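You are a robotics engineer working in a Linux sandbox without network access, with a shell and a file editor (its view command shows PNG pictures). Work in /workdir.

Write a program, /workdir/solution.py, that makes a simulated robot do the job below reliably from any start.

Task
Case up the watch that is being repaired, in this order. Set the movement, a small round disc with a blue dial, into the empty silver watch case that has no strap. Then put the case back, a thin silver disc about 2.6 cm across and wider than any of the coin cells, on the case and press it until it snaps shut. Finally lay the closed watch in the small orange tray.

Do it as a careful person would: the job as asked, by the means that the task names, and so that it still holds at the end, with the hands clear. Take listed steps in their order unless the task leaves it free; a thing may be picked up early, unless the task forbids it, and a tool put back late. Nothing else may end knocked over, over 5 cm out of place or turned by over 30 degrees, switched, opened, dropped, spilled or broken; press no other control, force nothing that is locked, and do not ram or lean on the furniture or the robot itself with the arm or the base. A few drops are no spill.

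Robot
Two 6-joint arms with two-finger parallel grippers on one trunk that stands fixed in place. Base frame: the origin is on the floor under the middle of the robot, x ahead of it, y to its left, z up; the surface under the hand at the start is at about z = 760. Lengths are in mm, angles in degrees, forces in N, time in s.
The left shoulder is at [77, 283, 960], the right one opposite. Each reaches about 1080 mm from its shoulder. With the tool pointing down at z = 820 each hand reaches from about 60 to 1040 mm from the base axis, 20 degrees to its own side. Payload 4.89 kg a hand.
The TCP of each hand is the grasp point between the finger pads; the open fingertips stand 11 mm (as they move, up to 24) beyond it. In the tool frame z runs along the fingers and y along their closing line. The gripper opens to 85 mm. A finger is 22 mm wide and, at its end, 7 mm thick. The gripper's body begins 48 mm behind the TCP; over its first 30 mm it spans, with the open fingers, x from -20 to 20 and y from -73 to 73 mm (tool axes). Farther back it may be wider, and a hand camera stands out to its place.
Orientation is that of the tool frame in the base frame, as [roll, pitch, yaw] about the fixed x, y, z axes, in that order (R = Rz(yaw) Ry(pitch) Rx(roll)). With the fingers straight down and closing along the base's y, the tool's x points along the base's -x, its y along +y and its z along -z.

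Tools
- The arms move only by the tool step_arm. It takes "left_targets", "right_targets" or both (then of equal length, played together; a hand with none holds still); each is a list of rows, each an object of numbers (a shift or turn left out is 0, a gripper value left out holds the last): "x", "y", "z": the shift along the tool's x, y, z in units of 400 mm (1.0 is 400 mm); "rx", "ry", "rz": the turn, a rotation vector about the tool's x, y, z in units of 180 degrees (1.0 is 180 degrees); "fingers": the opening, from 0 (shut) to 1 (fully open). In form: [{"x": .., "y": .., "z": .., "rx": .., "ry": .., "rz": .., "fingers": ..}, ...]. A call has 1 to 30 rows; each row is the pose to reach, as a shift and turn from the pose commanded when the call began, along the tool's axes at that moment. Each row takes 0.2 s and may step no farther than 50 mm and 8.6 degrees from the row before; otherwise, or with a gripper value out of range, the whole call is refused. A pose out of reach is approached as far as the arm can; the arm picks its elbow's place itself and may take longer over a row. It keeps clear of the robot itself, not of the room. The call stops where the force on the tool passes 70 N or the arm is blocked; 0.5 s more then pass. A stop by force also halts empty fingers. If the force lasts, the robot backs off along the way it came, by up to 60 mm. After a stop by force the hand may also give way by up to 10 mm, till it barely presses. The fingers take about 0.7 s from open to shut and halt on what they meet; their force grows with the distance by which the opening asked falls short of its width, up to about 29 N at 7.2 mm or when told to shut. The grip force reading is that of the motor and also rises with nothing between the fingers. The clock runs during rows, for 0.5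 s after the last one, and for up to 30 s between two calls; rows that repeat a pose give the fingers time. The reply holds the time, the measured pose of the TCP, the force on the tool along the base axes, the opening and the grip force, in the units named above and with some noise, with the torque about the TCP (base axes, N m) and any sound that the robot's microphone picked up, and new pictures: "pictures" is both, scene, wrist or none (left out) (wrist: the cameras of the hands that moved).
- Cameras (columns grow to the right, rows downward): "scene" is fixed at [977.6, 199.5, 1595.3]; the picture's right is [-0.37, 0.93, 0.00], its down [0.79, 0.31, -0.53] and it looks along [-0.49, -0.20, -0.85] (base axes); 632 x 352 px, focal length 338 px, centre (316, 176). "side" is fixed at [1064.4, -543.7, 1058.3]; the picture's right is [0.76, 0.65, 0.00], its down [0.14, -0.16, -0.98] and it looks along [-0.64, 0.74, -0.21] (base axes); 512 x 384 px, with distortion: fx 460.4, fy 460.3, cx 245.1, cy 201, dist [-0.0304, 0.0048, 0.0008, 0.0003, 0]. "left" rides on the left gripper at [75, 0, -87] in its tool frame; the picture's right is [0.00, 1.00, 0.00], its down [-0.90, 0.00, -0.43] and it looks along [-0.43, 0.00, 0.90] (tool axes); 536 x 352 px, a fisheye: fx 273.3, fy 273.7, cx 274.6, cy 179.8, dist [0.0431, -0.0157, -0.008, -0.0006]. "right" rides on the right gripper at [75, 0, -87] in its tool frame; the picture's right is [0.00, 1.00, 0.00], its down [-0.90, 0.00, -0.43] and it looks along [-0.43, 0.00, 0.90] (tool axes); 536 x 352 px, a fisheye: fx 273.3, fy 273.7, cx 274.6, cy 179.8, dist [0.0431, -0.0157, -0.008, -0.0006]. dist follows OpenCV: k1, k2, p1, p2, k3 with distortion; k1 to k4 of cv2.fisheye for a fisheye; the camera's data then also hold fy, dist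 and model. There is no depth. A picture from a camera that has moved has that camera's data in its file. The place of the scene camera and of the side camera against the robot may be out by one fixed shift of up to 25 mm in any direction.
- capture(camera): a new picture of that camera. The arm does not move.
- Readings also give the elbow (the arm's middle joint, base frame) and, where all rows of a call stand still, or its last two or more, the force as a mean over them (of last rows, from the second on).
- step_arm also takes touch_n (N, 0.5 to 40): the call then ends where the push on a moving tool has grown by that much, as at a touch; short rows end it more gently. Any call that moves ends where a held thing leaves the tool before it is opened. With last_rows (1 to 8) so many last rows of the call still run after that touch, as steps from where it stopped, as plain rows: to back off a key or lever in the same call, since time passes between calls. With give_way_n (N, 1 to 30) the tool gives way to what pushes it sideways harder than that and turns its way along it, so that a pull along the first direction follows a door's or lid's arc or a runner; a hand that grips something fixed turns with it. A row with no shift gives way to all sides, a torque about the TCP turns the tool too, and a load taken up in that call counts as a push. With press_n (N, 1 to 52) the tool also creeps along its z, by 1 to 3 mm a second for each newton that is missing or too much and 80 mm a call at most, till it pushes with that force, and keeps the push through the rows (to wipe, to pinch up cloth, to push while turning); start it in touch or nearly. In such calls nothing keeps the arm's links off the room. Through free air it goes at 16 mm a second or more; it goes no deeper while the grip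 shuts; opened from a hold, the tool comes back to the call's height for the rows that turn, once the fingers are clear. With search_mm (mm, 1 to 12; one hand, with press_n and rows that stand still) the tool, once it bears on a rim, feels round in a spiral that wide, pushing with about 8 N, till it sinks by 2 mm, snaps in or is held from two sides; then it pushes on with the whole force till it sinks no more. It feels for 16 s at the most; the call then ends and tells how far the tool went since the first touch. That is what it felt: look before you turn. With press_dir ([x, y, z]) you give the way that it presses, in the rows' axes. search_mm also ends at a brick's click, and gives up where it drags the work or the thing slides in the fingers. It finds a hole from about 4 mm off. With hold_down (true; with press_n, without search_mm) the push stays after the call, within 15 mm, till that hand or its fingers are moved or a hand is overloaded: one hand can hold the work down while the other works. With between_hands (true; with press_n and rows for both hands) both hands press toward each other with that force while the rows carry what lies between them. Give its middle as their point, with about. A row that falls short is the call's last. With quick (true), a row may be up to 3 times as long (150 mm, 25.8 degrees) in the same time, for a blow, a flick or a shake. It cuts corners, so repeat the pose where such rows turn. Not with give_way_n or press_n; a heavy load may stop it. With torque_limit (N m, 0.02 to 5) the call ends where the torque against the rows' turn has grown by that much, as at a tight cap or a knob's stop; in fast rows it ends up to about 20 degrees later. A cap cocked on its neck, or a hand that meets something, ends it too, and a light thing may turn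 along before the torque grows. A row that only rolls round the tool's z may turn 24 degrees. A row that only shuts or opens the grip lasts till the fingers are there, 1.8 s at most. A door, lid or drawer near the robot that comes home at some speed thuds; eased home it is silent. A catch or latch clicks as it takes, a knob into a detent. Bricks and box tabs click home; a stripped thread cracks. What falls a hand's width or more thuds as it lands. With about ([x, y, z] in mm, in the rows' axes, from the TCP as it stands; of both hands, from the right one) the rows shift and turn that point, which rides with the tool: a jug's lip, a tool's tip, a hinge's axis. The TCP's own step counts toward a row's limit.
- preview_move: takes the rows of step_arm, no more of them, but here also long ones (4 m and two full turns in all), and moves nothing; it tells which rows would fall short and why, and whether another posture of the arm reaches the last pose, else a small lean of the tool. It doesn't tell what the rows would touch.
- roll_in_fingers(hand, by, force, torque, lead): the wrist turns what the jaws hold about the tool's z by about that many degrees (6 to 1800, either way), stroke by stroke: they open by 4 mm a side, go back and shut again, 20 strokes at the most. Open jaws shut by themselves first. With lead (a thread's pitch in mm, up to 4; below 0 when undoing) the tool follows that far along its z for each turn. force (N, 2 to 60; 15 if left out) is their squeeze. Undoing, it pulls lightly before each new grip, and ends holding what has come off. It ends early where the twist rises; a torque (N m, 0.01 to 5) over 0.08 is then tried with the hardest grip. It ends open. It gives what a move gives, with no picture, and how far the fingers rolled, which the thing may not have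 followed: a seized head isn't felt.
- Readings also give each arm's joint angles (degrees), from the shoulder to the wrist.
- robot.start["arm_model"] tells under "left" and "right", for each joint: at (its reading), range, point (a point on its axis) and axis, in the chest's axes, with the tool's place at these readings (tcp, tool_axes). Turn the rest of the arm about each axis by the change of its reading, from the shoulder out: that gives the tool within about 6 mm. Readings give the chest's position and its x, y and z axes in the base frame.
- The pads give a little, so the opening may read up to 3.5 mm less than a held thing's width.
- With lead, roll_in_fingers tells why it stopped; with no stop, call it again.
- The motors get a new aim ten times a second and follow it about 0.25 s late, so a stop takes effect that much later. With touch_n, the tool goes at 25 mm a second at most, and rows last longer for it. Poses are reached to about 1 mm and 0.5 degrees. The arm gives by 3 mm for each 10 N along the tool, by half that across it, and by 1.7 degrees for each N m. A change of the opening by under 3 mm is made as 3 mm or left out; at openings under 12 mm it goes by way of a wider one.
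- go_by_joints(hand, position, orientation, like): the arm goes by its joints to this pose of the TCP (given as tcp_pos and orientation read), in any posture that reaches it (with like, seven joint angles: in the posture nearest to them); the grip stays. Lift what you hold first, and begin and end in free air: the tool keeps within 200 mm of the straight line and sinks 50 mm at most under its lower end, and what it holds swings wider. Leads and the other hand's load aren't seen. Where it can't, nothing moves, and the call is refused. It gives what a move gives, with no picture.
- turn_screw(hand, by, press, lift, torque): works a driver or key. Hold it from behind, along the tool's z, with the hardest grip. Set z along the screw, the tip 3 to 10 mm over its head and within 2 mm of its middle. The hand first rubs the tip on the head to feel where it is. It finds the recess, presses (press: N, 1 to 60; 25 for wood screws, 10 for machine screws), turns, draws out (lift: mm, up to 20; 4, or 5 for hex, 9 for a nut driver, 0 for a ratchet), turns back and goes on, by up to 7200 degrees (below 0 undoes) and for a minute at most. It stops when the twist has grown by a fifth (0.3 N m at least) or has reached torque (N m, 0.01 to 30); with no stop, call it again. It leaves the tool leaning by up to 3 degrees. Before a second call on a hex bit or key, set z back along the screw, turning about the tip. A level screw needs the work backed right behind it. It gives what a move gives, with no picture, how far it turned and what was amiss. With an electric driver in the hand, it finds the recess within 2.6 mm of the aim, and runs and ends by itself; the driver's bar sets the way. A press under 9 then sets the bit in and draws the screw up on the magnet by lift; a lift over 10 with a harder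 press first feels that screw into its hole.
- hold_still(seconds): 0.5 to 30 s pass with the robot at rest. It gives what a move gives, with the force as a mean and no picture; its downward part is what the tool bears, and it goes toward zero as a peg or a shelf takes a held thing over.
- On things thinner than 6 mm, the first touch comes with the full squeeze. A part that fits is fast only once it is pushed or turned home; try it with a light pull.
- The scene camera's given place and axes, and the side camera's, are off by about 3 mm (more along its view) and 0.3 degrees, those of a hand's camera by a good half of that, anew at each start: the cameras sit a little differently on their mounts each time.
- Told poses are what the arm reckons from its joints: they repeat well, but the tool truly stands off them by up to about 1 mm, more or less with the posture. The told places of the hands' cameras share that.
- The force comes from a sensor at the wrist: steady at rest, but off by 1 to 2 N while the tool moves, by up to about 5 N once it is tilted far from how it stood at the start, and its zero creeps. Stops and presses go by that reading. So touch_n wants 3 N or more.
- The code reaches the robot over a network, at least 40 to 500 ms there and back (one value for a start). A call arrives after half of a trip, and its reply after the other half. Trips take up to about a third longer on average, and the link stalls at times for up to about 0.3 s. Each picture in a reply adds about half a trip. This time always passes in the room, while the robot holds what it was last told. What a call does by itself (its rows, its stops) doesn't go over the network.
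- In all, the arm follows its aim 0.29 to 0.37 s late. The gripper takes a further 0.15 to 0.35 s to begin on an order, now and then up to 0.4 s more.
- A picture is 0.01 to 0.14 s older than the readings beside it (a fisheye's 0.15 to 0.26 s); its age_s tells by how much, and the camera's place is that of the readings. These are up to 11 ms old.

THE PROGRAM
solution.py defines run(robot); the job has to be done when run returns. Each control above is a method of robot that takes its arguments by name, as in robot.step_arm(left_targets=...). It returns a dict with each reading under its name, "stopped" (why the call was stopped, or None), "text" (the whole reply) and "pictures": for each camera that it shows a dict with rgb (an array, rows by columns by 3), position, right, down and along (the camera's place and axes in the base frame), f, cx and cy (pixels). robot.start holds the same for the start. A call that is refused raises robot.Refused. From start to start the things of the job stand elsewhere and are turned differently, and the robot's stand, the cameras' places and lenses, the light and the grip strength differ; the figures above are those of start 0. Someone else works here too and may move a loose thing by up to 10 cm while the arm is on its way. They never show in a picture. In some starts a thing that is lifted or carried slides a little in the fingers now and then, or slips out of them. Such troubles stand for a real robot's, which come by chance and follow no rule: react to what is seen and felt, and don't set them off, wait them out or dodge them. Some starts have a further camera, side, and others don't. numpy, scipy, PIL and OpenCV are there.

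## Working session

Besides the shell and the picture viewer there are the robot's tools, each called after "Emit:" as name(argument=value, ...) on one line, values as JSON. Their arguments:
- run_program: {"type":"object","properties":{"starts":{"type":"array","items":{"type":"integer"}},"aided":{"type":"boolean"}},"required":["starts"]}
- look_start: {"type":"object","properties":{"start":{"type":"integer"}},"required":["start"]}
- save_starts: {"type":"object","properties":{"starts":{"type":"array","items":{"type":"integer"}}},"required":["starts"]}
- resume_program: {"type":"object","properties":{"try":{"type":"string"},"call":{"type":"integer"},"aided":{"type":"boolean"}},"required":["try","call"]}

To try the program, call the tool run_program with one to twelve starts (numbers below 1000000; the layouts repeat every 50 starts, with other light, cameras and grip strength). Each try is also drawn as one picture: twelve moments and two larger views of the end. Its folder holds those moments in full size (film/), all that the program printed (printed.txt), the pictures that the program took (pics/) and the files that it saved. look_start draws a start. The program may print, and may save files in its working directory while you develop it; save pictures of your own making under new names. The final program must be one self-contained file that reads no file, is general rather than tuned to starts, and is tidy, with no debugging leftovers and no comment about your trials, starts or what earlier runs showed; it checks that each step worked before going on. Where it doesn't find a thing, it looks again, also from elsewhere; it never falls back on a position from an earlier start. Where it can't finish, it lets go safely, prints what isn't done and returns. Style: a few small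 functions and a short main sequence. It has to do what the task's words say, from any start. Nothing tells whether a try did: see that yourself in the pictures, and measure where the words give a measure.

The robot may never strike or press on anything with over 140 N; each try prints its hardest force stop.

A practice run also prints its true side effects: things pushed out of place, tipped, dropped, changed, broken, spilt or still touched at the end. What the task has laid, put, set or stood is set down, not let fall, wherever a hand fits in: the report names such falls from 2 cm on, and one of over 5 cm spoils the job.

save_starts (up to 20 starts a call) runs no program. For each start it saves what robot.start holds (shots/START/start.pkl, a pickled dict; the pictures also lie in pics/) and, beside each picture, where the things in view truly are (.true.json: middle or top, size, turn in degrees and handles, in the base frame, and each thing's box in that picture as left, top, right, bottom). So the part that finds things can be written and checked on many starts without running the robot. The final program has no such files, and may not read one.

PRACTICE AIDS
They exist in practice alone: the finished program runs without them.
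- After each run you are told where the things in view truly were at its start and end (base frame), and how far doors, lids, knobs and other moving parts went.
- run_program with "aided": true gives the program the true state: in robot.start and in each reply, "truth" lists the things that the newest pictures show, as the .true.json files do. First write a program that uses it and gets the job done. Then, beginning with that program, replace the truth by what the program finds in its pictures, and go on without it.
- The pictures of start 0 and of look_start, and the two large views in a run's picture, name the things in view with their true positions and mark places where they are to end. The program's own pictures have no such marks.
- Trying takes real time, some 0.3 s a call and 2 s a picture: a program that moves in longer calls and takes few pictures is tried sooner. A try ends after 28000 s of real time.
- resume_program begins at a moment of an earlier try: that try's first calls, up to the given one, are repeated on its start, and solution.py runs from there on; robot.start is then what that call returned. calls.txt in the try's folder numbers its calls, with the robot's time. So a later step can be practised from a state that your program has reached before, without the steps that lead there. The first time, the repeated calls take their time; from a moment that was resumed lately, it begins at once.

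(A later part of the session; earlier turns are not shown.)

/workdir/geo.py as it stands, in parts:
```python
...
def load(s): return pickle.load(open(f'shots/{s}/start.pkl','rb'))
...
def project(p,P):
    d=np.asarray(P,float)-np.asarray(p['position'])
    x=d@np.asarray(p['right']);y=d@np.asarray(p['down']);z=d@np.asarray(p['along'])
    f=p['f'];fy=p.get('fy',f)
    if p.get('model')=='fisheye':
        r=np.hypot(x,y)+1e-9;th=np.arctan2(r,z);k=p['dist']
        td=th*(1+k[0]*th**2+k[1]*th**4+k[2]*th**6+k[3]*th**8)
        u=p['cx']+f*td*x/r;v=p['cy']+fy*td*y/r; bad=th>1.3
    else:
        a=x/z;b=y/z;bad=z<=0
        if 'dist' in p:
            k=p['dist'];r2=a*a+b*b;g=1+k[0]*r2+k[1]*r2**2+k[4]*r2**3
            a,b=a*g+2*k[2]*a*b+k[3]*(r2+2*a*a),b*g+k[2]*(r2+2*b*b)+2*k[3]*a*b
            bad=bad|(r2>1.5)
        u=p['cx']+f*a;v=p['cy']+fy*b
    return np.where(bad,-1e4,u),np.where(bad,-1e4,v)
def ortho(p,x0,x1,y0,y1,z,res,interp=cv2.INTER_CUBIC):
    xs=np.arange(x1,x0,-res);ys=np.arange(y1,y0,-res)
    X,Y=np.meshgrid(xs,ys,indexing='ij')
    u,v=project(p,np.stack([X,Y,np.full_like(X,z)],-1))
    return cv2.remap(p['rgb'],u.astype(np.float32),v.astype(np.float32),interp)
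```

View /workdir/v/m0.png

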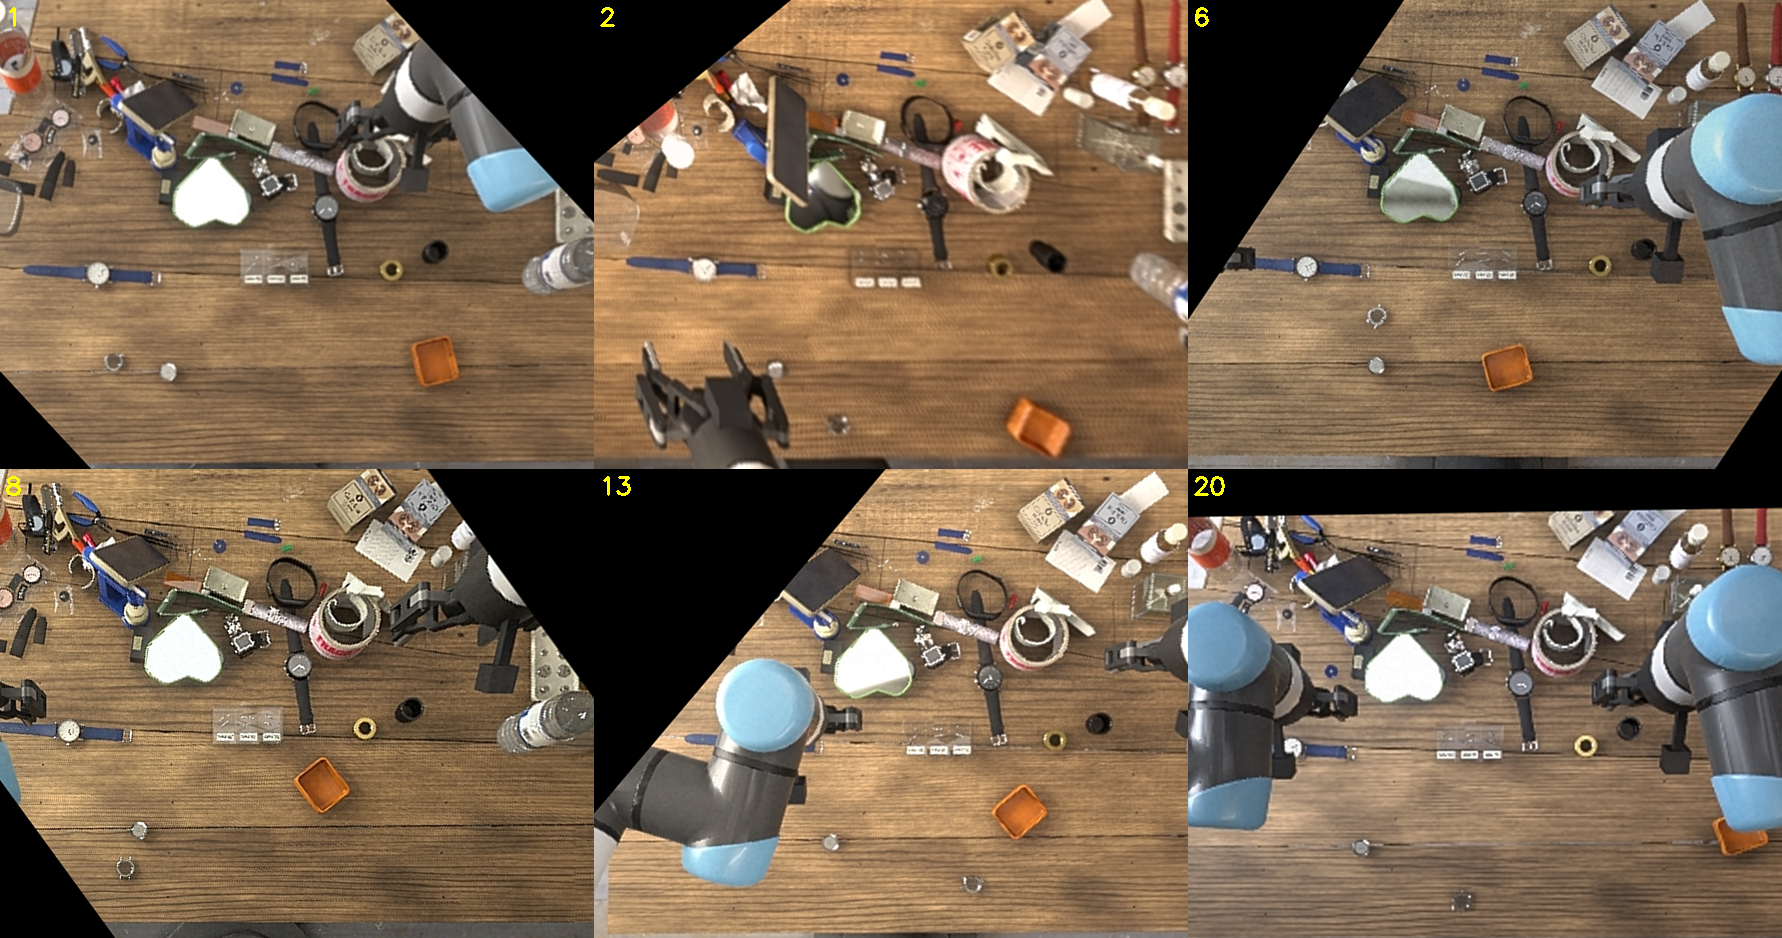

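```bash
cd /workdir; cat > lib0.py <<'E'
import numpy as np, cv2, pickle
from scipy.spatial.transform import Rotation as Rot

def down(yaw):
    return Rot.from_euler('xyz',[180,0,180+yaw],degrees=True)

class Arm:
    def __init__(s,robot,name):
        s.robot=robot;s.name=name;s.last=robot.start
    def get(s,k): return s.last[f'{s.name}_{k}']
    @property
    def pos(s): return np.array(s.get('tcp_pos'),float)
    @property
    def rot(s): return Rot.from_euler('xyz',s.get('orientation'),degrees=True)
    def rows(s,pos,rot,step=45,turn=8,fingers=None):
        d=s.rot.inv().apply(np.asarray(pos,float)-s.pos); r=(s.rot.inv()*rot).as_rotvec(degrees=True)
        n=int(max(1,np.ceil(np.linalg.norm(d)/step),np.ceil(np.linalg.norm(r)/turn)))
        out=[]
        for i in range(1,n+1):
            a=d*i/n/400;b=r*i/n/180
            row=dict(x=a[0],y=a[1],z=a[2],rx=b[0],ry=b[1],rz=b[2])
            if fingers is not None: row['fingers']=fingers/85
            out.append({k:float(v) for k,v in row.items()})
        return out
    def move(s,pos,rot=None,step=45,fingers=None,hold=0,**kw):
        rot=s.rot if rot is None else rot
        while True:
            rows=s.rows(pos,rot,step,fingers=fingers)
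            rows+= [rows[-1]]*hold
            s.last=s.robot.step_arm(**{s.name+'_targets':rows[:30]},**kw)
            if len(rows)<=30 or s.last['stopped']: break
        print(s.name,'t',s.last['time_s'],'->',np.round(pos,1),'at',s.pos,s.get('orientation'),'F',s.get('force'),'w',s.get('width'),s.get('grasp_force'),s.last['stopped'])
        return s.last
    def grip(s,w,**kw):
        s.last=s.robot.step_arm(**{s.name+'_targets':[dict(fingers=w/85)]},**kw)
        print('grip',w,s.get('width'),s.get('grasp_force'),s.get('force'),s.pos)
    def snap(s,tag):
        r=s.robot.capture(camera=s.name)
        pickle.dump(dict(pic=r['pictures'][s.name],pos=s.pos,ori=s.get('orientation'),width=s.get('width'),truth=r.get('truth')),open(f'snap_{tag}.pkl','wb'))
        return r
def tr(r,name):
    for t in r['truth'] if isinstance(r['truth'],list) else r['truth']['things']:
        if t['name']==name: return t
E
cat > main0.py <<'E'
def run(robot):
    print(type(robot.start['truth']), str(robot.start['truth'])[:300])
    L=Arm(robot,'left');R=Arm(robot,'right')
    case=np.array([433,-77,763.]);back=np.array([365,170,771.]);mov=np.array([817,59,762.])
    R.move([450,-450,1100],down(0))
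    L.last=R.last
    L.move([400,100,1050],down(0)); r=L.snap('hi1'); print(r['text']); print(r.keys())
    L.move(back+[0,0,110],down(0)); L.snap('back110')
    L.move(back+[0,0,45],down(0),hold=2); L.snap('back45')
    L.move(back+[0,0,45],down(0)); 
    L.move(back+[-60,0,40],down(0),hold=2); L.snap('back_b')
    L.move(back+[50,0,40],down(0),hold=2); L.snap('back_c')
    L.move(case+[0,0,110],down(0)); L.snap('case110')
    L.move(case+[0,0,45],down(0),hold=2); L.snap('case45')
    L.move(case+[50,0,35],down(0),hold=2); L.snap('case_c')
    L.grip(27); L.snap('g27'); L.grip(21); L.snap('g21'); L.grip(0); L.snap('g0'); L.grip(85)
    L.move(case+[0,0,250],down(0))
    L.move(mov+[0,0,250],down(0)); L.snap('mov250')
    L.move(mov+[0,0,250],down(-90)); L.snap('mov250b')
    L.move(mov+[0,0,110],down(-90),hold=2); L.snap('mov110')
E
cat lib0.py main0.py > solution.py
```

```text
(no output)
```

Emit:
run_program(starts=[3], aided=true)

```text
start 3: the program ran to its end; ended at 49 s after 32 calls; force stops 0; side effects: none; picture: runs/003_start3/film.png
truly, at the start (base frame, mm): watch movement middle [817.0, 59.0, 762.0], turned 90.0 degrees; watch case well top [433.0, -77.0, 763.0], turned -32.0 degrees; watch case middle [433.0, -77.0, 763.0], turned 46.0 degrees; orange parts tray top [413.0, 24.0, 763.0], turned -56.0 degrees; lid middle [515.0, -425.0, 970.0], turned 90.0 degrees; stopped watch middle [520.0, 280.0, 765.0], turned 176.0 degrees; blue watch short strap middle [518.0, 227.0, 762.0], turned to -0.0 degrees (shut -100.0, open 35.0); eyeglass loupe middle [550.0, -250.0, 776.0], turned 90.0 degrees; blue watch long strap middle [526.0, 344.0, 762.0], turned to -0.1 degrees (shut -100.0, open 35.0); water bottle middle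 [515.0, -425.0, 866.0], turned 90.0 degrees; movement holder middle [525.0, -185.0, 765.0], turned 90.0 degrees; press lever middle [739.0, 216.0, 850.0], turned to 0.0 degrees (shut -59.0, open 7.0); case back middle [365.0, 170.0, 771.0], turned 90.0 degrees; tape roll middle [683.0, -148.0, 784.0], turned 90.0 degrees; cell box lid middle [656.0, 166.0, 781.0], turned to -0.0 degrees (shut 0.0, open 150.0); black cap middle [365.0, 170.0, 765.0], turned 90.0 degrees
truly, at the end (base frame, mm): watch movement middle [817.0, 59.0, 762.0], turned 90.0 degrees; watch case well top [436.0, -165.0, 763.0], turned -29.0 degrees; watch case middle [436.0, -165.0, 763.0], turned 49.0 degrees; orange parts tray top [413.0, 24.0, 763.0], turned -56.0 degrees; stand foot middle [748.0, 35.0, 771.0], turned 71.0 degrees; lighter key middle [750.0, 63.0, 765.0], slid to -0.0 (shut 0.0, open 2.0); empty lighter middle [752.0, 93.0, 765.0], turned 73.0 degrees; blue strap middle [833.0, -12.0, 761.0], turned 78.0 degrees; green watch long strap middle [725.0, 59.0, 771.0], turned to -0.0 degrees (shut -25.0, open 70.0); buckle strap middle [855.0, -13.0, 761.0], turned 83.0 degrees; grey screwdriver middle [835.0, 132.0, 763.0], turned 80.0 degrees; mobile phone middle [761.0, 178.0, 826.0], turned 51.0 degrees; lid middle [515.0, -425.0, 970.0], turned 90.0 degrees; tweezer leaf middle [830.0, 160.0, 764.0], turned to -0.0 degrees (shut 0.0, open 4.0); blue strap end middle [828.0, -39.0, 761.0], turned to -0.0 degrees (shut -100.0, open 100.0); black tweezers middle [823.0, 151.0, 764.0], turned 75.0 degrees
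truly, parts that move: blue watch short strap turns from -100 (shut) to 35 (open) degrees: -0 at the start, -0 to -0 on the way, -0 at the end; blue watch long strap turns from -100 (shut) to 35 (open) degrees: -0.1 at the start, -0.1 to -0.1 on the way, -0.1 at the end; press lever turns from -59 (shut) to 7 (open) degrees: 0 at the start, 0 to 0 on the way, 0 at the end; cell box lid turns from 0 (shut) to 150 (open) degrees: -0 at the start, -0 to -0 on the way, -0 at the end; press ram slides from -14 (shut) to 2 (open) mm: 0 at the start, 0 to 0 on the way, 0 at the end; bar box lid turns from 0 (shut) to 170 (open) degrees: -0 at the start, -0 to -0 on the way, -0 at the end; tester arm turns from 0 (shut) to 36 (open) degrees: -0 at the start, -0 to -0 on the way, -0 at the end; black watch short strap turns from -100 (shut) to 35 (open) degrees: 0.6 at the start, 0.6 to 0.6 on the way, 0.6 at the end
<class 'list'> [{'name': 'watch movement', 'centre': [817.0, 59.0, 762.0], 'size': [21.0, 21.0, 5.0], 'yaw': 90.0, 'tilt': 0, 'foot_top_z': [760.0, 765.0]}, {'name': 'watch case well', 'top': [433.0, -77.0, 763.0], 'size': [23.0, 23.0], 'yaw': -32.0}, {'name': 'watch case', 'centre': [433.0, -77.0, 763.0], 'size':
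right t 2.1 -> [ 450 -450 1100] at [ 449.  -449.9 1099.9] [179.8, 0.1, 180.0] F [0.4, 0.4, -0.1] w 85.2 0.1 None
left t 4.2 -> [ 400  100 1050] at [ 399.8   99.8 1049.5] [179.9, 0.1, 180.0] F [0.2, 0.2, 0.2] w 85.2 0.1 None
taken
dict_keys(['stopped', 'text', 'taken', 'truth', 'pictures'])
left t 7.1 -> [365. 170. 881.] at [365.2 170.  881.8] [-179.9, 0.0, 180.0] F [0.2, 0.1, 0.4] w 85.2 0.1 None
left t 9.8 -> [365. 170. 816.] at [364.3 169.8 815.7] [-180.0, 0.0, 180.0] F [0.0, 0.0, 0.4] w 85.2 0.0 None
left t 11.8 -> [365. 170. 816.] at [365.2 170.6 815.7] [-180.0, 0.0, 180.0] F [0.1, 0.2, 0.2] w 85.2 0.0 None
left t 13.8 -> [305. 170. 811.] at [305.1 169.5 810.8] [-180.0, 0.1, 180.0] F [0.1, -0.1, 0.3] w 85.2 0.1 None
left t 16.6 -> [415. 170. 811.] at [415.4 170.2 811.1] [-180.0, -0.2, -180.0] F [-0.4, 0.6, -0.3] w 85.2 0.0 None
left t 19.7 -> [433. -77. 873.] at [433.3 -77.3 872.8] [179.8, 0.0, -179.9] F [-0.2, 0.6, 0.1] w 85.2 0.1 None
left t 22.3 -> [433. -77. 808.] at [433.  -76.6 807.7] [-180.0, 0.1, -179.9] F [0.2, 0.1, 0.1] w 85.2 0.1 None
left t 25.0 -> [483. -77. 798.] at [482.5 -77.6 798.2] [-180.0, 0.0, -179.9] F [-0.3, 0.3, 0.0] w 85.2 0.0 None
grip 27 26.8 0.2 [0.0, 0.3, 0.0] [482.5 -77.6 798.2]
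grip 21 20.8 0.0 [0.0, 0.1, 0.4] [482.5 -77.6 798.2]
grip 0 0.0 35.1 [0.0, 0.3, 0.0] [482.5 -77.6 798.2]
grip 85 85.2 0.0 [0.1, 0.1, 0.4] [482.5 -77.6 798.2]
left t 37.8 -> [ 433.  -77. 1013.] at [ 433.7  -75.9 1013.6] [-180.0, 0.1, 180.0] F [0.0, 0.4, -0.2] w 85.2 0.1 None
left t 41.1 -> [ 817.   59. 1012.] at [ 817.    58.2 1010. ] [180.0, -0.2, 179.9] F [-0.1, -0.3, -0.6] w 85.2 0.0 None
left t 45.4 -> [ 817.   59. 1012.] at [ 817.    58.8 1012. ] [-179.8, 0.1, 90.2] F [-0.1, 0.2, 0.3] w 85.2 0.0 None
left t 48.5 -> [817.  59. 872.] at [817.8  59.  871.9] [179.7, 0.3, 89.9] F [0.1, 0.4, 0.0] w 85.2 0.0 None
```

```bash
cd /workdir; ls runs/003_start3 runs/003_start3/pics | head -60; cat runs/003_start3/calls.txt | head -20; cat > sn.py <<'E'
import sys,pickle,cv2,numpy as np
d=sys.argv[1];tags=sys.argv[2:]
ims=[]
for t in tags:
    s=pickle.load(open(f'{d}/snap_{t}.pkl','rb'));im=s['pic']['rgb'][:,:,::-1].copy()
    im=cv2.resize(im,None,fx=1.6,fy=1.6,interpolation=cv2.INTER_CUBIC)
    cv2.putText(im,t,(5,25),0,0.8,(0,255,255),2);ims.append(im)
if len(ims)%2: ims.append(ims[0]*0)
cv2.imwrite('v/sn.png',np.vstack([np.hstack(ims[i:i+2]) for i in range(0,len(ims),2)]))
E
python3 sn.py runs/003_start3 hi1 back45 back_b back_c case110 g21
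```

```text
runs/003_start3:
calls.txt
film
film.png
pics
printed.txt
snap_back110.pkl
snap_back45.pkl
snap_back_b.pkl
snap_back_c.pkl
snap_case110.pkl
snap_case45.pkl
snap_case_c.pkl
snap_g0.pkl
snap_g21.pkl
snap_g27.pkl
snap_hi1.pkl
snap_mov110.pkl
snap_mov250.pkl
snap_mov250b.pkl
solution.py

runs/003_start3/pics:
000_left.json
000_left.png
000_right.json
000_right.png
000_scene.json
000_scene.png
000_side.json
000_side.png
003_left.json
003_left.png
006_left.json
006_left.png
008_left.json
008_left.png
012_left.json
012_left.png
014_left.json
014_left.png
017_left.json
017_left.png
019_left.json
019_left.png
022_left.json
022_left.png
024_left.json
024_left.png
027_left.json
027_left.png
029_left.json
029_left.png
035_left.json
035_left.png
037_left.json
037_left.png
040_left.json
040_left.png
1 2.1 s step_arm
2 4.2 s step_arm
3 4.8 s capture
4 7.1 s step_arm
5 7.6 s capture
6 9.8 s step_arm
7 10.3 s capture
8 11.8 s step_arm
9 13.8 s step_arm
10 14.2 s capture
11 16.6 s step_arm
12 17.1 s capture
13 19.7 s step_arm
14 20.1 s capture
15 22.3 s step_arm
16 22.8 s capture
17 25.0 s step_arm
18 25.5 s capture
19 27.9 s step_arm
20 28.3 s capture
```

View /workdir/v/sn.png

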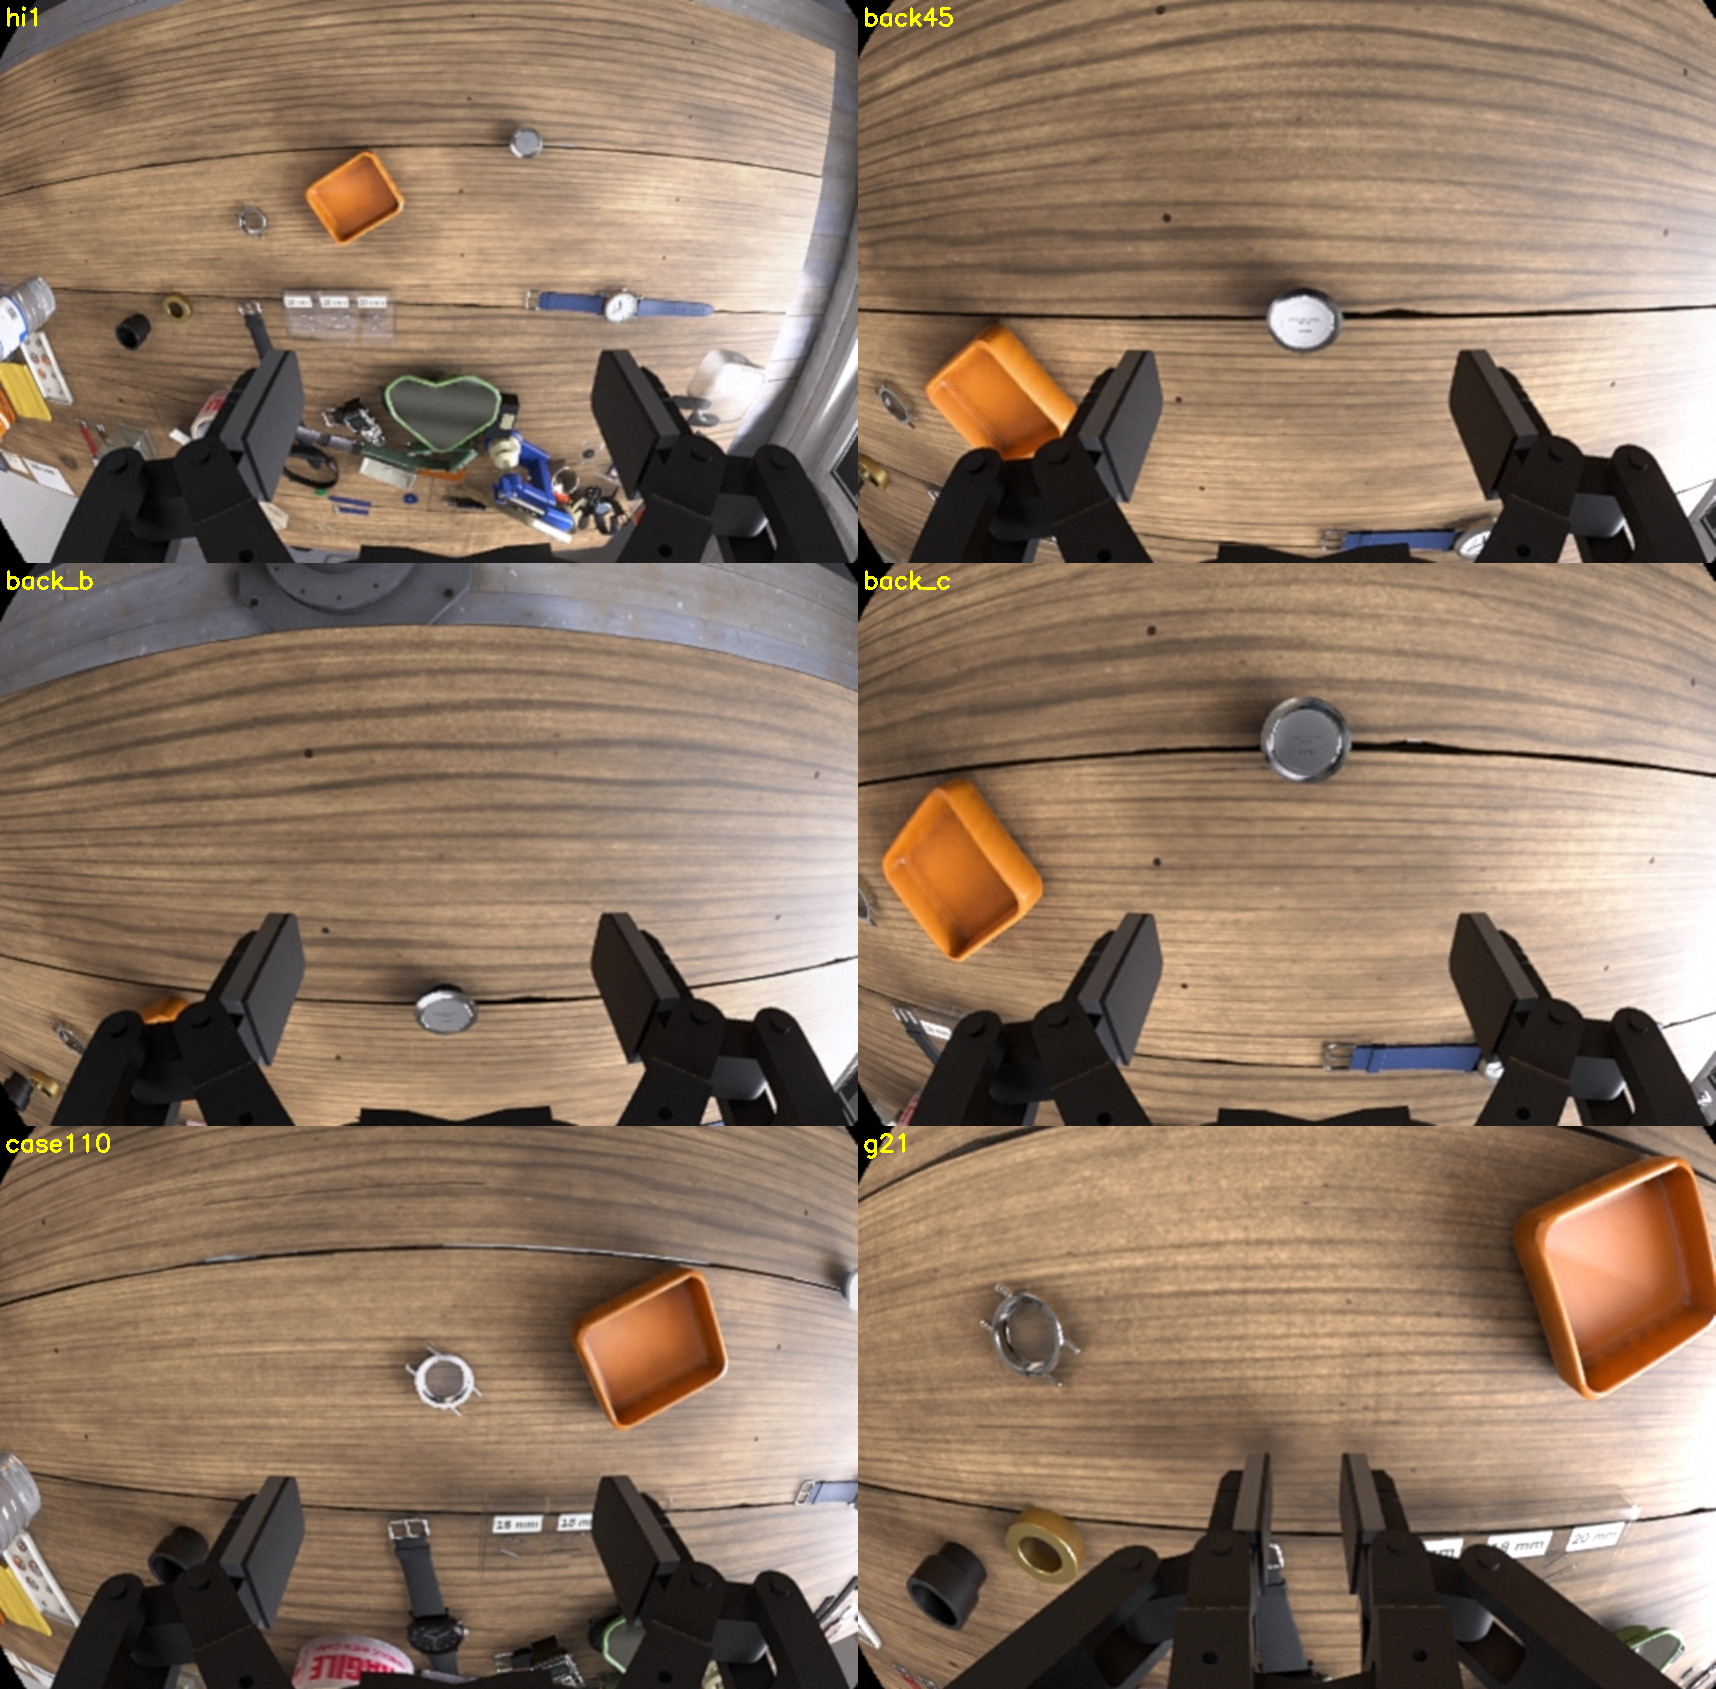

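```bash
cd /workdir; python3 - <<'E'
import pickle
from geo import *
d='runs/003_start3'
def L(t): return pickle.load(open(f'{d}/snap_{t}.pkl','rb'))
ims=[]
for t,c,z in [('back45',(365,170),771),('back_b',(365,170),771),('back_c',(365,170),771),('case110',(433,-77),767),('case45',(433,-77),767),('g21',(436,-165),767),('mov110',(817,59),764),('mov250',(817,59),764)]:
    s=L(t);im=ortho(s['pic'],c[0]-25,c[0]+25,c[1]-25,c[1]+25,z,0.16)[:,:,::-1].copy()
    cv2.drawMarker(im,(156,156),(0,255,0),0,10,1)
    cv2.putText(im,t,(5,25),0,0.8,(0,255,255),2);ims.append(im)
a=np.vstack([np.hstack(ims[:4]),np.hstack(ims[4:])])
b=np.hstack([L('mov250')['pic']['rgb'],L('mov110')['pic']['rgb']])[:,:,::-1]
b=cv2.resize(b,(a.shape[1],int(b.shape[0]*a.shape[1]/b.shape[1])),interpolation=cv2.INTER_CUBIC)
cv2.imwrite('v/a.png',np.vstack([a,b]))
s=L('case45');print(s['pic']['position'],s['pos'],s['pic']['age_s'],[t for t in s['truth'] if 'case' in t['name'] or 'cap' in t['name']])
print([t for t in L('back45')['truth'] if 'cap' in t['name']])
print([t for t in L('mov110')['truth']])
E
```

```text
[357.2 -76.7 894.2] [433.  -76.6 807.7] 0.163 [{'name': 'watch case well', 'top': [436.0, -165.0, 763.0], 'size': [23.0, 23.0], 'yaw': -29.0}, {'name': 'watch case', 'centre': [436.0, -165.0, 763.0], 'size': [37.0, 27.0, 7.0], 'yaw': 49.0, 'tilt': 0, 'foot_top_z': [760.0, 767.0]}]
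[{'name': 'black cap', 'centre': [365.0, 170.0, 765.0], 'size': [17.0, 17.0, 10.0], 'yaw': 90.0, 'tilt': 0, 'foot_top_z': [760.0, 770.0]}]
[{'name': 'watch movement', 'centre': [817.0, 59.0, 762.0], 'size': [21.0, 21.0, 5.0], 'yaw': 90.0, 'tilt': 0, 'foot_top_z': [760.0, 765.0]}, {'name': 'watch case well', 'top': [436.0, -165.0, 763.0], 'size': [23.0, 23.0], 'yaw': -29.0}, {'name': 'watch case', 'centre': [436.0, -165.0, 763.0], 'size': [37.0, 27.0, 7.0], 'yaw': 49.0, 'tilt': 0, 'foot_top_z': [760.0, 767.0]}, {'name': 'orange parts tray', 'top': [413.0, 24.0, 763.0], 'size': [60.0, 50.0], 'yaw': -56.0}, {'name': 'stand foot', 'centre': [748.0, 35.0, 771.0], 'size': [66.0, 37.0, 12.0], 'yaw': 71.0, 'tilt': 10, 'foot_top_z': [759.0, 784.0]}, {'name': 'lighter key', 'centre': [750.0, 63.0, 765.0], 'moves': 'slides', 'axis': [0.3, 0.96, 0.0], 'now': -0.0, 'shut_open': [0.0, 2.0]}, {'name': 'empty lighter', 'centre': [752.0, 93.0, 765.0], 'size': [76.0, 23.0, 10.0], 'yaw': 73.0, 'tilt': 0, 'foot_top_z': [760.0, 769.0]}, {'name': 'blue strap', 'centre': [833.0, -12.0, 761.0], 'size': [29.0, 12.0, 2.0], 'yaw': 78.0, 'tilt': 0, 'foot_top_z': [760.0, 762.0]}, {'name': 'green watch long strap', 'centre': [725.0, 59.0, 771.0], 'moves': 'turns', 'axis': [-0.01, -0.01, 1.0], 'pivot': [738.0, 112.0, 772.0], 'now': -0.0, 'shut_open': [-25.0, 70.0]}, {'name': 'buckle strap', 'centre': [855.0, -13.0, 761.0], 'size': [22.0, 12.0, 2.0], 'yaw': 83.0, 'tilt': 0, 'foot_top_z': [760.0, 762.0]}, {'name': 'grey screwdriver', 'centre': [835.0, 132.0, 763.0], 'size': [61.0, 7.0, 6.0], 'yaw': 80.0, 'tilt': 30, 'foot_top_z': [758.0, 768.0]}, {'name': 'mobile phone', 'centre': [761.0, 178.0, 826.0], 'size': [70.0, 168.0, 10.0], 'yaw': 51.0, 'tilt': 48, 'foot_top_z': [760.0, 893.0]}, {'name': 'lid',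 'centre': [515.0, -425.0, 970.0], 'size': [32.0, 32.0, 13.0], 'yaw': 90.0, 'tilt': 0, 'foot_top_z': [963.0, 976.0]}, {'name': 'tweezer leaf', 'centre': [830.0, 160.0, 764.0], 'moves': 'turns', 'axis': [0.0, 0.0, -1.0], 'pivot': [837.0, 195.0, 764.0], 'now': -0.0, 'shut_open': [0.0, 4.0]}, {'name': 'blue strap end', 'centre': [828.0, -39.0, 761.0], 'moves': 'turns', 'axis': [0.98, -0.2, 0.0], 'pivot': [830.0, -26.0, 761.0], 'now': -0.0, 'shut_open': [-100.0, 100.0]}, {'name': 'black tweezers', 'centre': [823.0, 151.0, 764.0], 'size': [116.0, 4.0, 8.0], 'yaw': 75.0, 'tilt': 0, 'foot_top_z': [760.0, 769.0]}]
```

View /workdir/v/a.png

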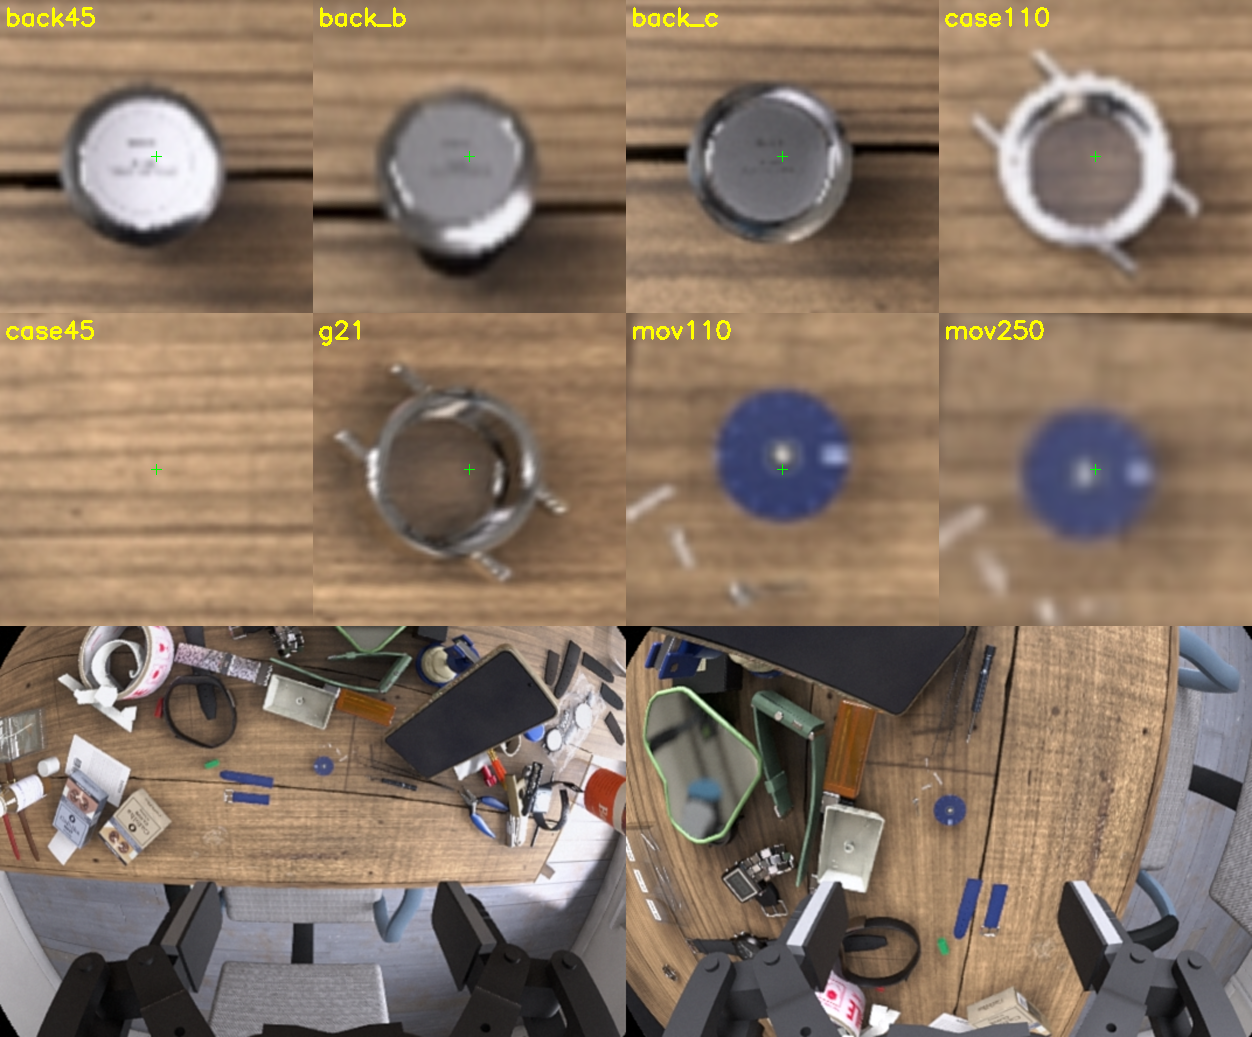

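```bash
cd /workdir; cat > main0.py <<'E'
def where(L,name,tag='x'):
    r=L.snap(tag); t=tr(r,name); print(tag,t); return np.array(t.get('centre',t.get('top')),float),t
def run(robot):
    L=Arm(robot,'left');R=Arm(robot,'right')
    case=np.array([433,-77,763.]);back=np.array([365,170,771.]);mov=np.array([817,59,762.])
    R.move([450,-450,1100],down(0))
    L.last=R.last
    L.move([400,100,1000],down(0))
    for w in (0,21,30,45):
        L.move([400,100,800],down(0),fingers=w)
        L.move([400,100,789],down(0),hold=1)
        L.move([400,100,776],down(0),step=0.5,touch_n=3)
        print(L.last['text'])
        L.last=robot.hold_still(seconds=0.5); print(L.pos,L.get('force'))
    L.move([400,100,800],down(0),fingers=30)
    L.move([400,100,1000],down(0))
    L.move(mov+[0,0,240],down(0))
    L.move(mov+[0,0,60],down(0)); mov,_=where(L,'watch movement','m60')
    L.move(mov+[0,0,30],down(0),hold=2); L.move(mov+[0,0,30],down(0),hold=2); L.snap('m30')
    L.move(mov+[0,0,15],down(0),step=0.6,touch_n=3)
    L.last=robot.hold_still(seconds=0.5); print(L.pos,L.get('force'))
E
cat lib0.py main0.py > solution.py
```

```text
(no output)
```

Emit:
run_program(starts=[3], aided=true)

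```text
start 3: the program ran to its end; ended at 59 s after 28 calls; force stops 0; side effects: hour hand is still touched; minute hand is still touched; picture: runs/004_start3/film.png
truly, at the start (base frame, mm): watch movement middle [817.0, 59.0, 762.0], turned 90.0 degrees; watch case well top [433.0, -77.0, 763.0], turned -32.0 degrees; watch case middle [433.0, -77.0, 763.0], turned 46.0 degrees; orange parts tray top [413.0, 24.0, 763.0], turned -56.0 degrees; lid middle [515.0, -425.0, 970.0], turned 90.0 degrees; stopped watch middle [520.0, 280.0, 765.0], turned 176.0 degrees; blue watch short strap middle [518.0, 227.0, 762.0], turned to -0.0 degrees (shut -100.0, open 35.0); eyeglass loupe middle [550.0, -250.0, 776.0], turned 90.0 degrees; blue watch long strap middle [526.0, 344.0, 762.0], turned to -0.1 degrees (shut -100.0, open 35.0); water bottle middle [515.0, -425.0, 866.0], turned 90.0 degrees; movement holder middle [525.0, -185.0, 765.0], turned 90.0 degrees; press lever middle [739.0, 216.0, 850.0], turned to 0.0 degrees (shut -59.0, open 7.0); case back middle [365.0, 170.0, 771.0], turned 90.0 degrees; tape roll middle [683.0, -148.0, 784.0], turned 90.0 degrees; cell box lid middle [656.0, 166.0, 781.0], turned to -0.0 degrees (shut 0.0, open 150.0); black cap middle [365.0, 170.0, 765.0], turned 90.0 degrees
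truly, at the end (base frame, mm): watch movement middle [817.0, 59.0, 762.0], turned 90.0 degrees; watch case well top [433.0, -77.0, 763.0], turned -32.0 degrees; watch case middle [433.0, -77.0, 763.0], turned 46.0 degrees; orange parts tray top [413.0, 24.0, 763.0], turned -56.0 degrees; winding crown middle [796.0, 60.0, 761.0], turned 98.0 degrees; stand foot middle [748.0, 35.0, 771.0], turned 71.0 degrees; blue strap middle [833.0, -12.0, 761.0], turned 78.0 degrees; empty lighter middle [752.0, 93.0, 765.0], turned 73.0 degrees; buckle strap middle [855.0, -13.0, 761.0], turned 83.0 degrees; grey screwdriver middle [835.0, 132.0, 763.0], turned 80.0 degrees; green watch long strap middle [725.0, 59.0, 771.0], turned to -0.0 degrees (shut -25.0, open 70.0); blue strap end middle [828.0, -39.0, 761.0], turned to -0.0 degrees (shut -100.0, open 100.0); tweezer leaf middle [830.0, 160.0, 764.0], turned to -0.0 degrees (shut 0.0, open 4.0); black tweezers middle [823.0, 151.0, 764.0], turned 75.0 degrees; buckle strap end middle [852.0, -39.0, 761.0], turned to -0.3 degrees (shut -100.0, open 100.0); green watch short strap middle [703.0, 93.0, 772.0], turned to -0.0 degrees (shut -25.0, open 70.0)
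truly, parts that move: blue watch short strap turns from -100 (shut) to 35 (open) degrees: -0 at the start, -0 to -0 on the way, -0 at the end; blue watch long strap turns from -100 (shut) to 35 (open) degrees: -0.1 at the start, -0.1 to -0.1 on the way, -0.1 at the end; press lever turns from -59 (shut) to 7 (open) degrees: 0 at the start, 0 to 0 on the way, 0 at the end; cell box lid turns from 0 (shut) to 150 (open) degrees: -0 at the start, -0 to -0 on the way, -0 at the end; press ram slides from -14 (shut) to 2 (open) mm: 0 at the start, 0 to 0 on the way, 0 at the end; bar box lid turns from 0 (shut) to 170 (open) degrees: -0 at the start, -0 to -0 on the way, -0 at the end; tester arm turns from 0 (shut) to 36 (open) degrees: -0 at the start, -0 to -0 on the way, -0 at the end; black watch short strap turns from -100 (shut) to 35 (open) degrees: 0.6 at the start, 0.6 to 0.6 on the way, 0.6 at the end
] [-179.9, -0.2, -179.8] F [-0.1, 0.0, -0.4] w 44.8 0.1 None
left t 33.2 -> [400 100 789] at [400.3 100.4 788.8] [179.8, 0.1, -179.8] F [0.1, -0.1, 0.3] w 44.8 0.0 None
left t 37.4 -> [400 100 776] at [400.4 100.  782.1] [179.8, 0.1, -179.8] F [0.0, 0.2, -0.2] w 44.8 0.1 stopped in row 16 (left hand): the force on the tool changed by as much as was asked; the commanded pose now lies on the row's line, as far along as the tool got
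time_s: 37.4
left_tcp_pos: [400.4, 100.0, 782.1]
left_orientation: [179.8, 0.1, -179.8]
left_force: [0.0, 0.2, -0.2]
left_wrist_torque: [0.0, 0.01, 0.02]
left_width: 44.8
left_grasp_force: 0.1
left_joint angles: [26.7, 19.9, 0.0, 128.9, 148.9, 90.2, 26.9]
left_elbow: [186.1, 349.0, 1360.1]
right_tcp_pos: [449.8, -449.9, 1099.8]
right_orientation: [-180.0, 0.0, 180.0]
right_force: [0.3, 0.0, 0.0]
right_wrist_torque: [-0.01, 0.05, -0.03]
right_width: 85.2
right_grasp_force: 0.1
right_joint angles: [-24.5, -17.0, 0.0, 110.6, 93.6, 90.0, -24.4]
right_elbow: [-50.1, -361.8, 1366.0]
left joints allow a turn about the tool's z of: [200.0, -140.0]
chest position: [-0.1, -0.1, 960.1]
chest axes: [[1.0, 0.0, 0.0], [0.0, 1.0, 0.0], [0.0, 0.0, 1.0]]
stopped in row 16 (left hand): the force on the tool changed by as much as was asked; the commanded pose now lies on the row's line, as far along as the tool got
[400.4  99.9 782.1] [0.1, 0.3, 0.3]
left t 40.9 -> [400 100 800] at [400.7 100.1 800. ] [-179.8, -0.2, 179.8] F [-0.1, 0.2, -0.6] w 30.0 0.1 None
left t 43.1 -> [ 400  100 1000] at [ 399.5  100.1 1000.4] [-179.8, -0.1, 179.8] F [-0.1, -0.1, -0.1] w 30.0 0.0 None
left t 46.2 -> [ 817.   59. 1002.] at [ 816.9   59.7 1001.4] [179.8, -0.1, 179.8] F [0.1, 0.6, 0.0] w 30.0 0.0 None
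left t 48.2 -> [817.  59. 822.] at [817.7  59.2 822.8] [179.8, 0.0, -179.7] F [0.0, 0.0, 0.2] w 30.0 0.0 None
m60 {'name': 'watch movement', 'centre': [817.0, 59.0, 762.0], 'size': [21.0, 21.0, 5.0], 'yaw': 90.0, 'tilt': 0, 'foot_top_z': [760.0, 765.0]}
left t 50.6 -> [817.  59. 792.] at [817.3  59.2 791.6] [-179.7, 0.3, -179.6] F [0.3, 0.2, 0.7] w 30.0 0.1 None
left t 52.4 -> [817.  59. 792.] at [817.3  59.1 791.7] [179.8, 0.0, 179.8] F [0.1, 0.1, 0.3] w 30.0 0.1 None
left t 57.7 -> [817.  59. 777.] at [816.5  58.4 784. ] [179.8, 0.0, 179.9] F [0.3, 0.3, 0.8] w 30.0 0.0 stopped in row 18 (left hand): the force on the tool changed by as much as was asked; the commanded pose now lies on the row's line, as far along as the tool got
[816.7  58.4 784.1] [0.4, -0.1, 0.7]
```

```bash
cd /workdir; grep -E "^left t|^\[" runs/004_start3/printed.txt | cut -c1-150 | head -18; python3 - <<'E'
import pickle
from geo import *
d='runs/004_start3'
def L(t): return pickle.load(open(f'{d}/snap_{t}.pkl','rb'))
b=np.hstack([L('m60')['pic']['rgb'][60:300,150:400],L('m30')['pic']['rgb'][60:300,150:400]])[:,:,::-1]
cv2.imwrite('v/a.png',cv2.resize(b,None,fx=2.5,fy=2.5,interpolation=cv2.INTER_CUBIC))
for t in L('m30')['truth']: print(t['name'],t.get('centre'),t.get('size'),t.get('foot_top_z'))
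E
```

```text
left t 4.2 -> [ 400  100 1000] at [ 399.6   99.7 1000.2] [179.9, 0.1, 180.0] F [0.1, 0.2, 0.2] w 85.2 0.1 None
left t 6.4 -> [400 100 800] at [400.7 100.5 800. ] [-179.9, -0.1, 180.0] F [-0.1, 0.2, -0.1] w 0.0 31.1 None
left t 8.0 -> [400 100 789] at [399.7 100.1 789.2] [-179.9, -0.1, -179.9] F [0.0, 0.2, 0.0] w 0.0 30.8 None
left t 11.3 -> [400 100 776] at [399.7 100.  784.1] [-179.9, -0.1, -179.9] F [-0.1, 0.0, 0.9] w 0.0 31.1 stopped in row 12 (left hand): the force on t
[399.7 100.  784.2] [-0.2, 0.4, 0.7]
left t 14.8 -> [400 100 800] at [400.1  99.2 799.9] [179.9, 0.3, -180.0] F [0.3, 0.0, -0.5] w 20.8 0.0 None
left t 16.4 -> [400 100 789] at [399.7 100.3 789.1] [-179.9, -0.1, 180.0] F [-0.1, 0.3, 0.4] w 20.8 0.1 None
left t 19.7 -> [400 100 776] at [399.6 100.3 784.3] [-179.9, -0.1, -179.9] F [0.2, 0.5, 0.9] w 20.8 0.1 stopped in row 12 (left hand): the force on th
[399.6 100.3 784.3] [0.3, 0.3, 0.9]
left t 23.1 -> [400 100 800] at [400.6 100.4 800.3] [-179.9, -0.1, -179.9] F [-0.1, 0.3, -0.3] w 30.0 0.1 None
left t 24.7 -> [400 100 789] at [399.5  99.9 789. ] [179.8, 0.2, 179.6] F [0.4, -0.1, 0.3] w 30.0 0.1 None
left t 28.2 -> [400 100 776] at [399.9  99.9 783.7] [179.8, 0.2, 179.6] F [0.3, 0.1, 0.4] w 30.0 0.1 stopped in row 13 (left hand): the force on the t
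[399.9  99.9 783.7] [0.2, -0.3, -0.1]
left t 31.7 -> [400 100 800] at [399.7  99.7 800.3] [-179.9, -0.2, -179.8] F [-0.1, 0.0, -0.4] w 44.8 0.1 None
left t 33.2 -> [400 100 789] at [400.3 100.4 788.8] [179.8, 0.1, -179.8] F [0.1, -0.1, 0.3] w 44.8 0.0 None
left t 37.4 -> [400 100 776] at [400.4 100.  782.1] [179.8, 0.1, -179.8] F [0.0, 0.2, -0.2] w 44.8 0.1 stopped in row 16 (left hand): the force on the
[400.4  99.9 782.1] [0.1, 0.3, 0.3]
left t 40.9 -> [400 100 800] at [400.7 100.1 800. ] [-179.8, -0.2, 179.8] F [-0.1, 0.2, -0.6] w 30.0 0.1 None
watch movement [817.0, 59.0, 762.0] [21.0, 21.0, 5.0] [760.0, 765.0]
watch case well None [23.0, 23.0] None
watch case [433.0, -77.0, 763.0] [37.0, 27.0, 7.0] [760.0, 767.0]
orange parts tray None [60.0, 50.0] None
winding crown [796.0, 60.0, 761.0] [13.0, 3.0, 4.0] [758.0, 764.0]
stand foot [748.0, 35.0, 771.0] [66.0, 37.0, 12.0] [759.0, 784.0]
blue strap [833.0, -12.0, 761.0] [29.0, 12.0, 2.0] [760.0, 762.0]
empty lighter [752.0, 93.0, 765.0] [76.0, 23.0, 10.0] [760.0, 769.0]
buckle strap [855.0, -13.0, 761.0] [22.0, 12.0, 2.0] [760.0, 762.0]
grey screwdriver [835.0, 132.0, 763.0] [61.0, 7.0, 6.0] [758.0, 768.0]
green watch long strap [725.0, 59.0, 771.0] None None
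blue strap end [828.0, -39.0, 761.0] None None
tweezer leaf [830.0, 160.0, 764.0] None None
black tweezers [823.0, 151.0, 764.0] [116.0, 4.0, 8.0] [760.0, 769.0]
buckle strap end [852.0, -39.0, 761.0] None None
green watch short strap [703.0, 93.0, 772.0] None None
```

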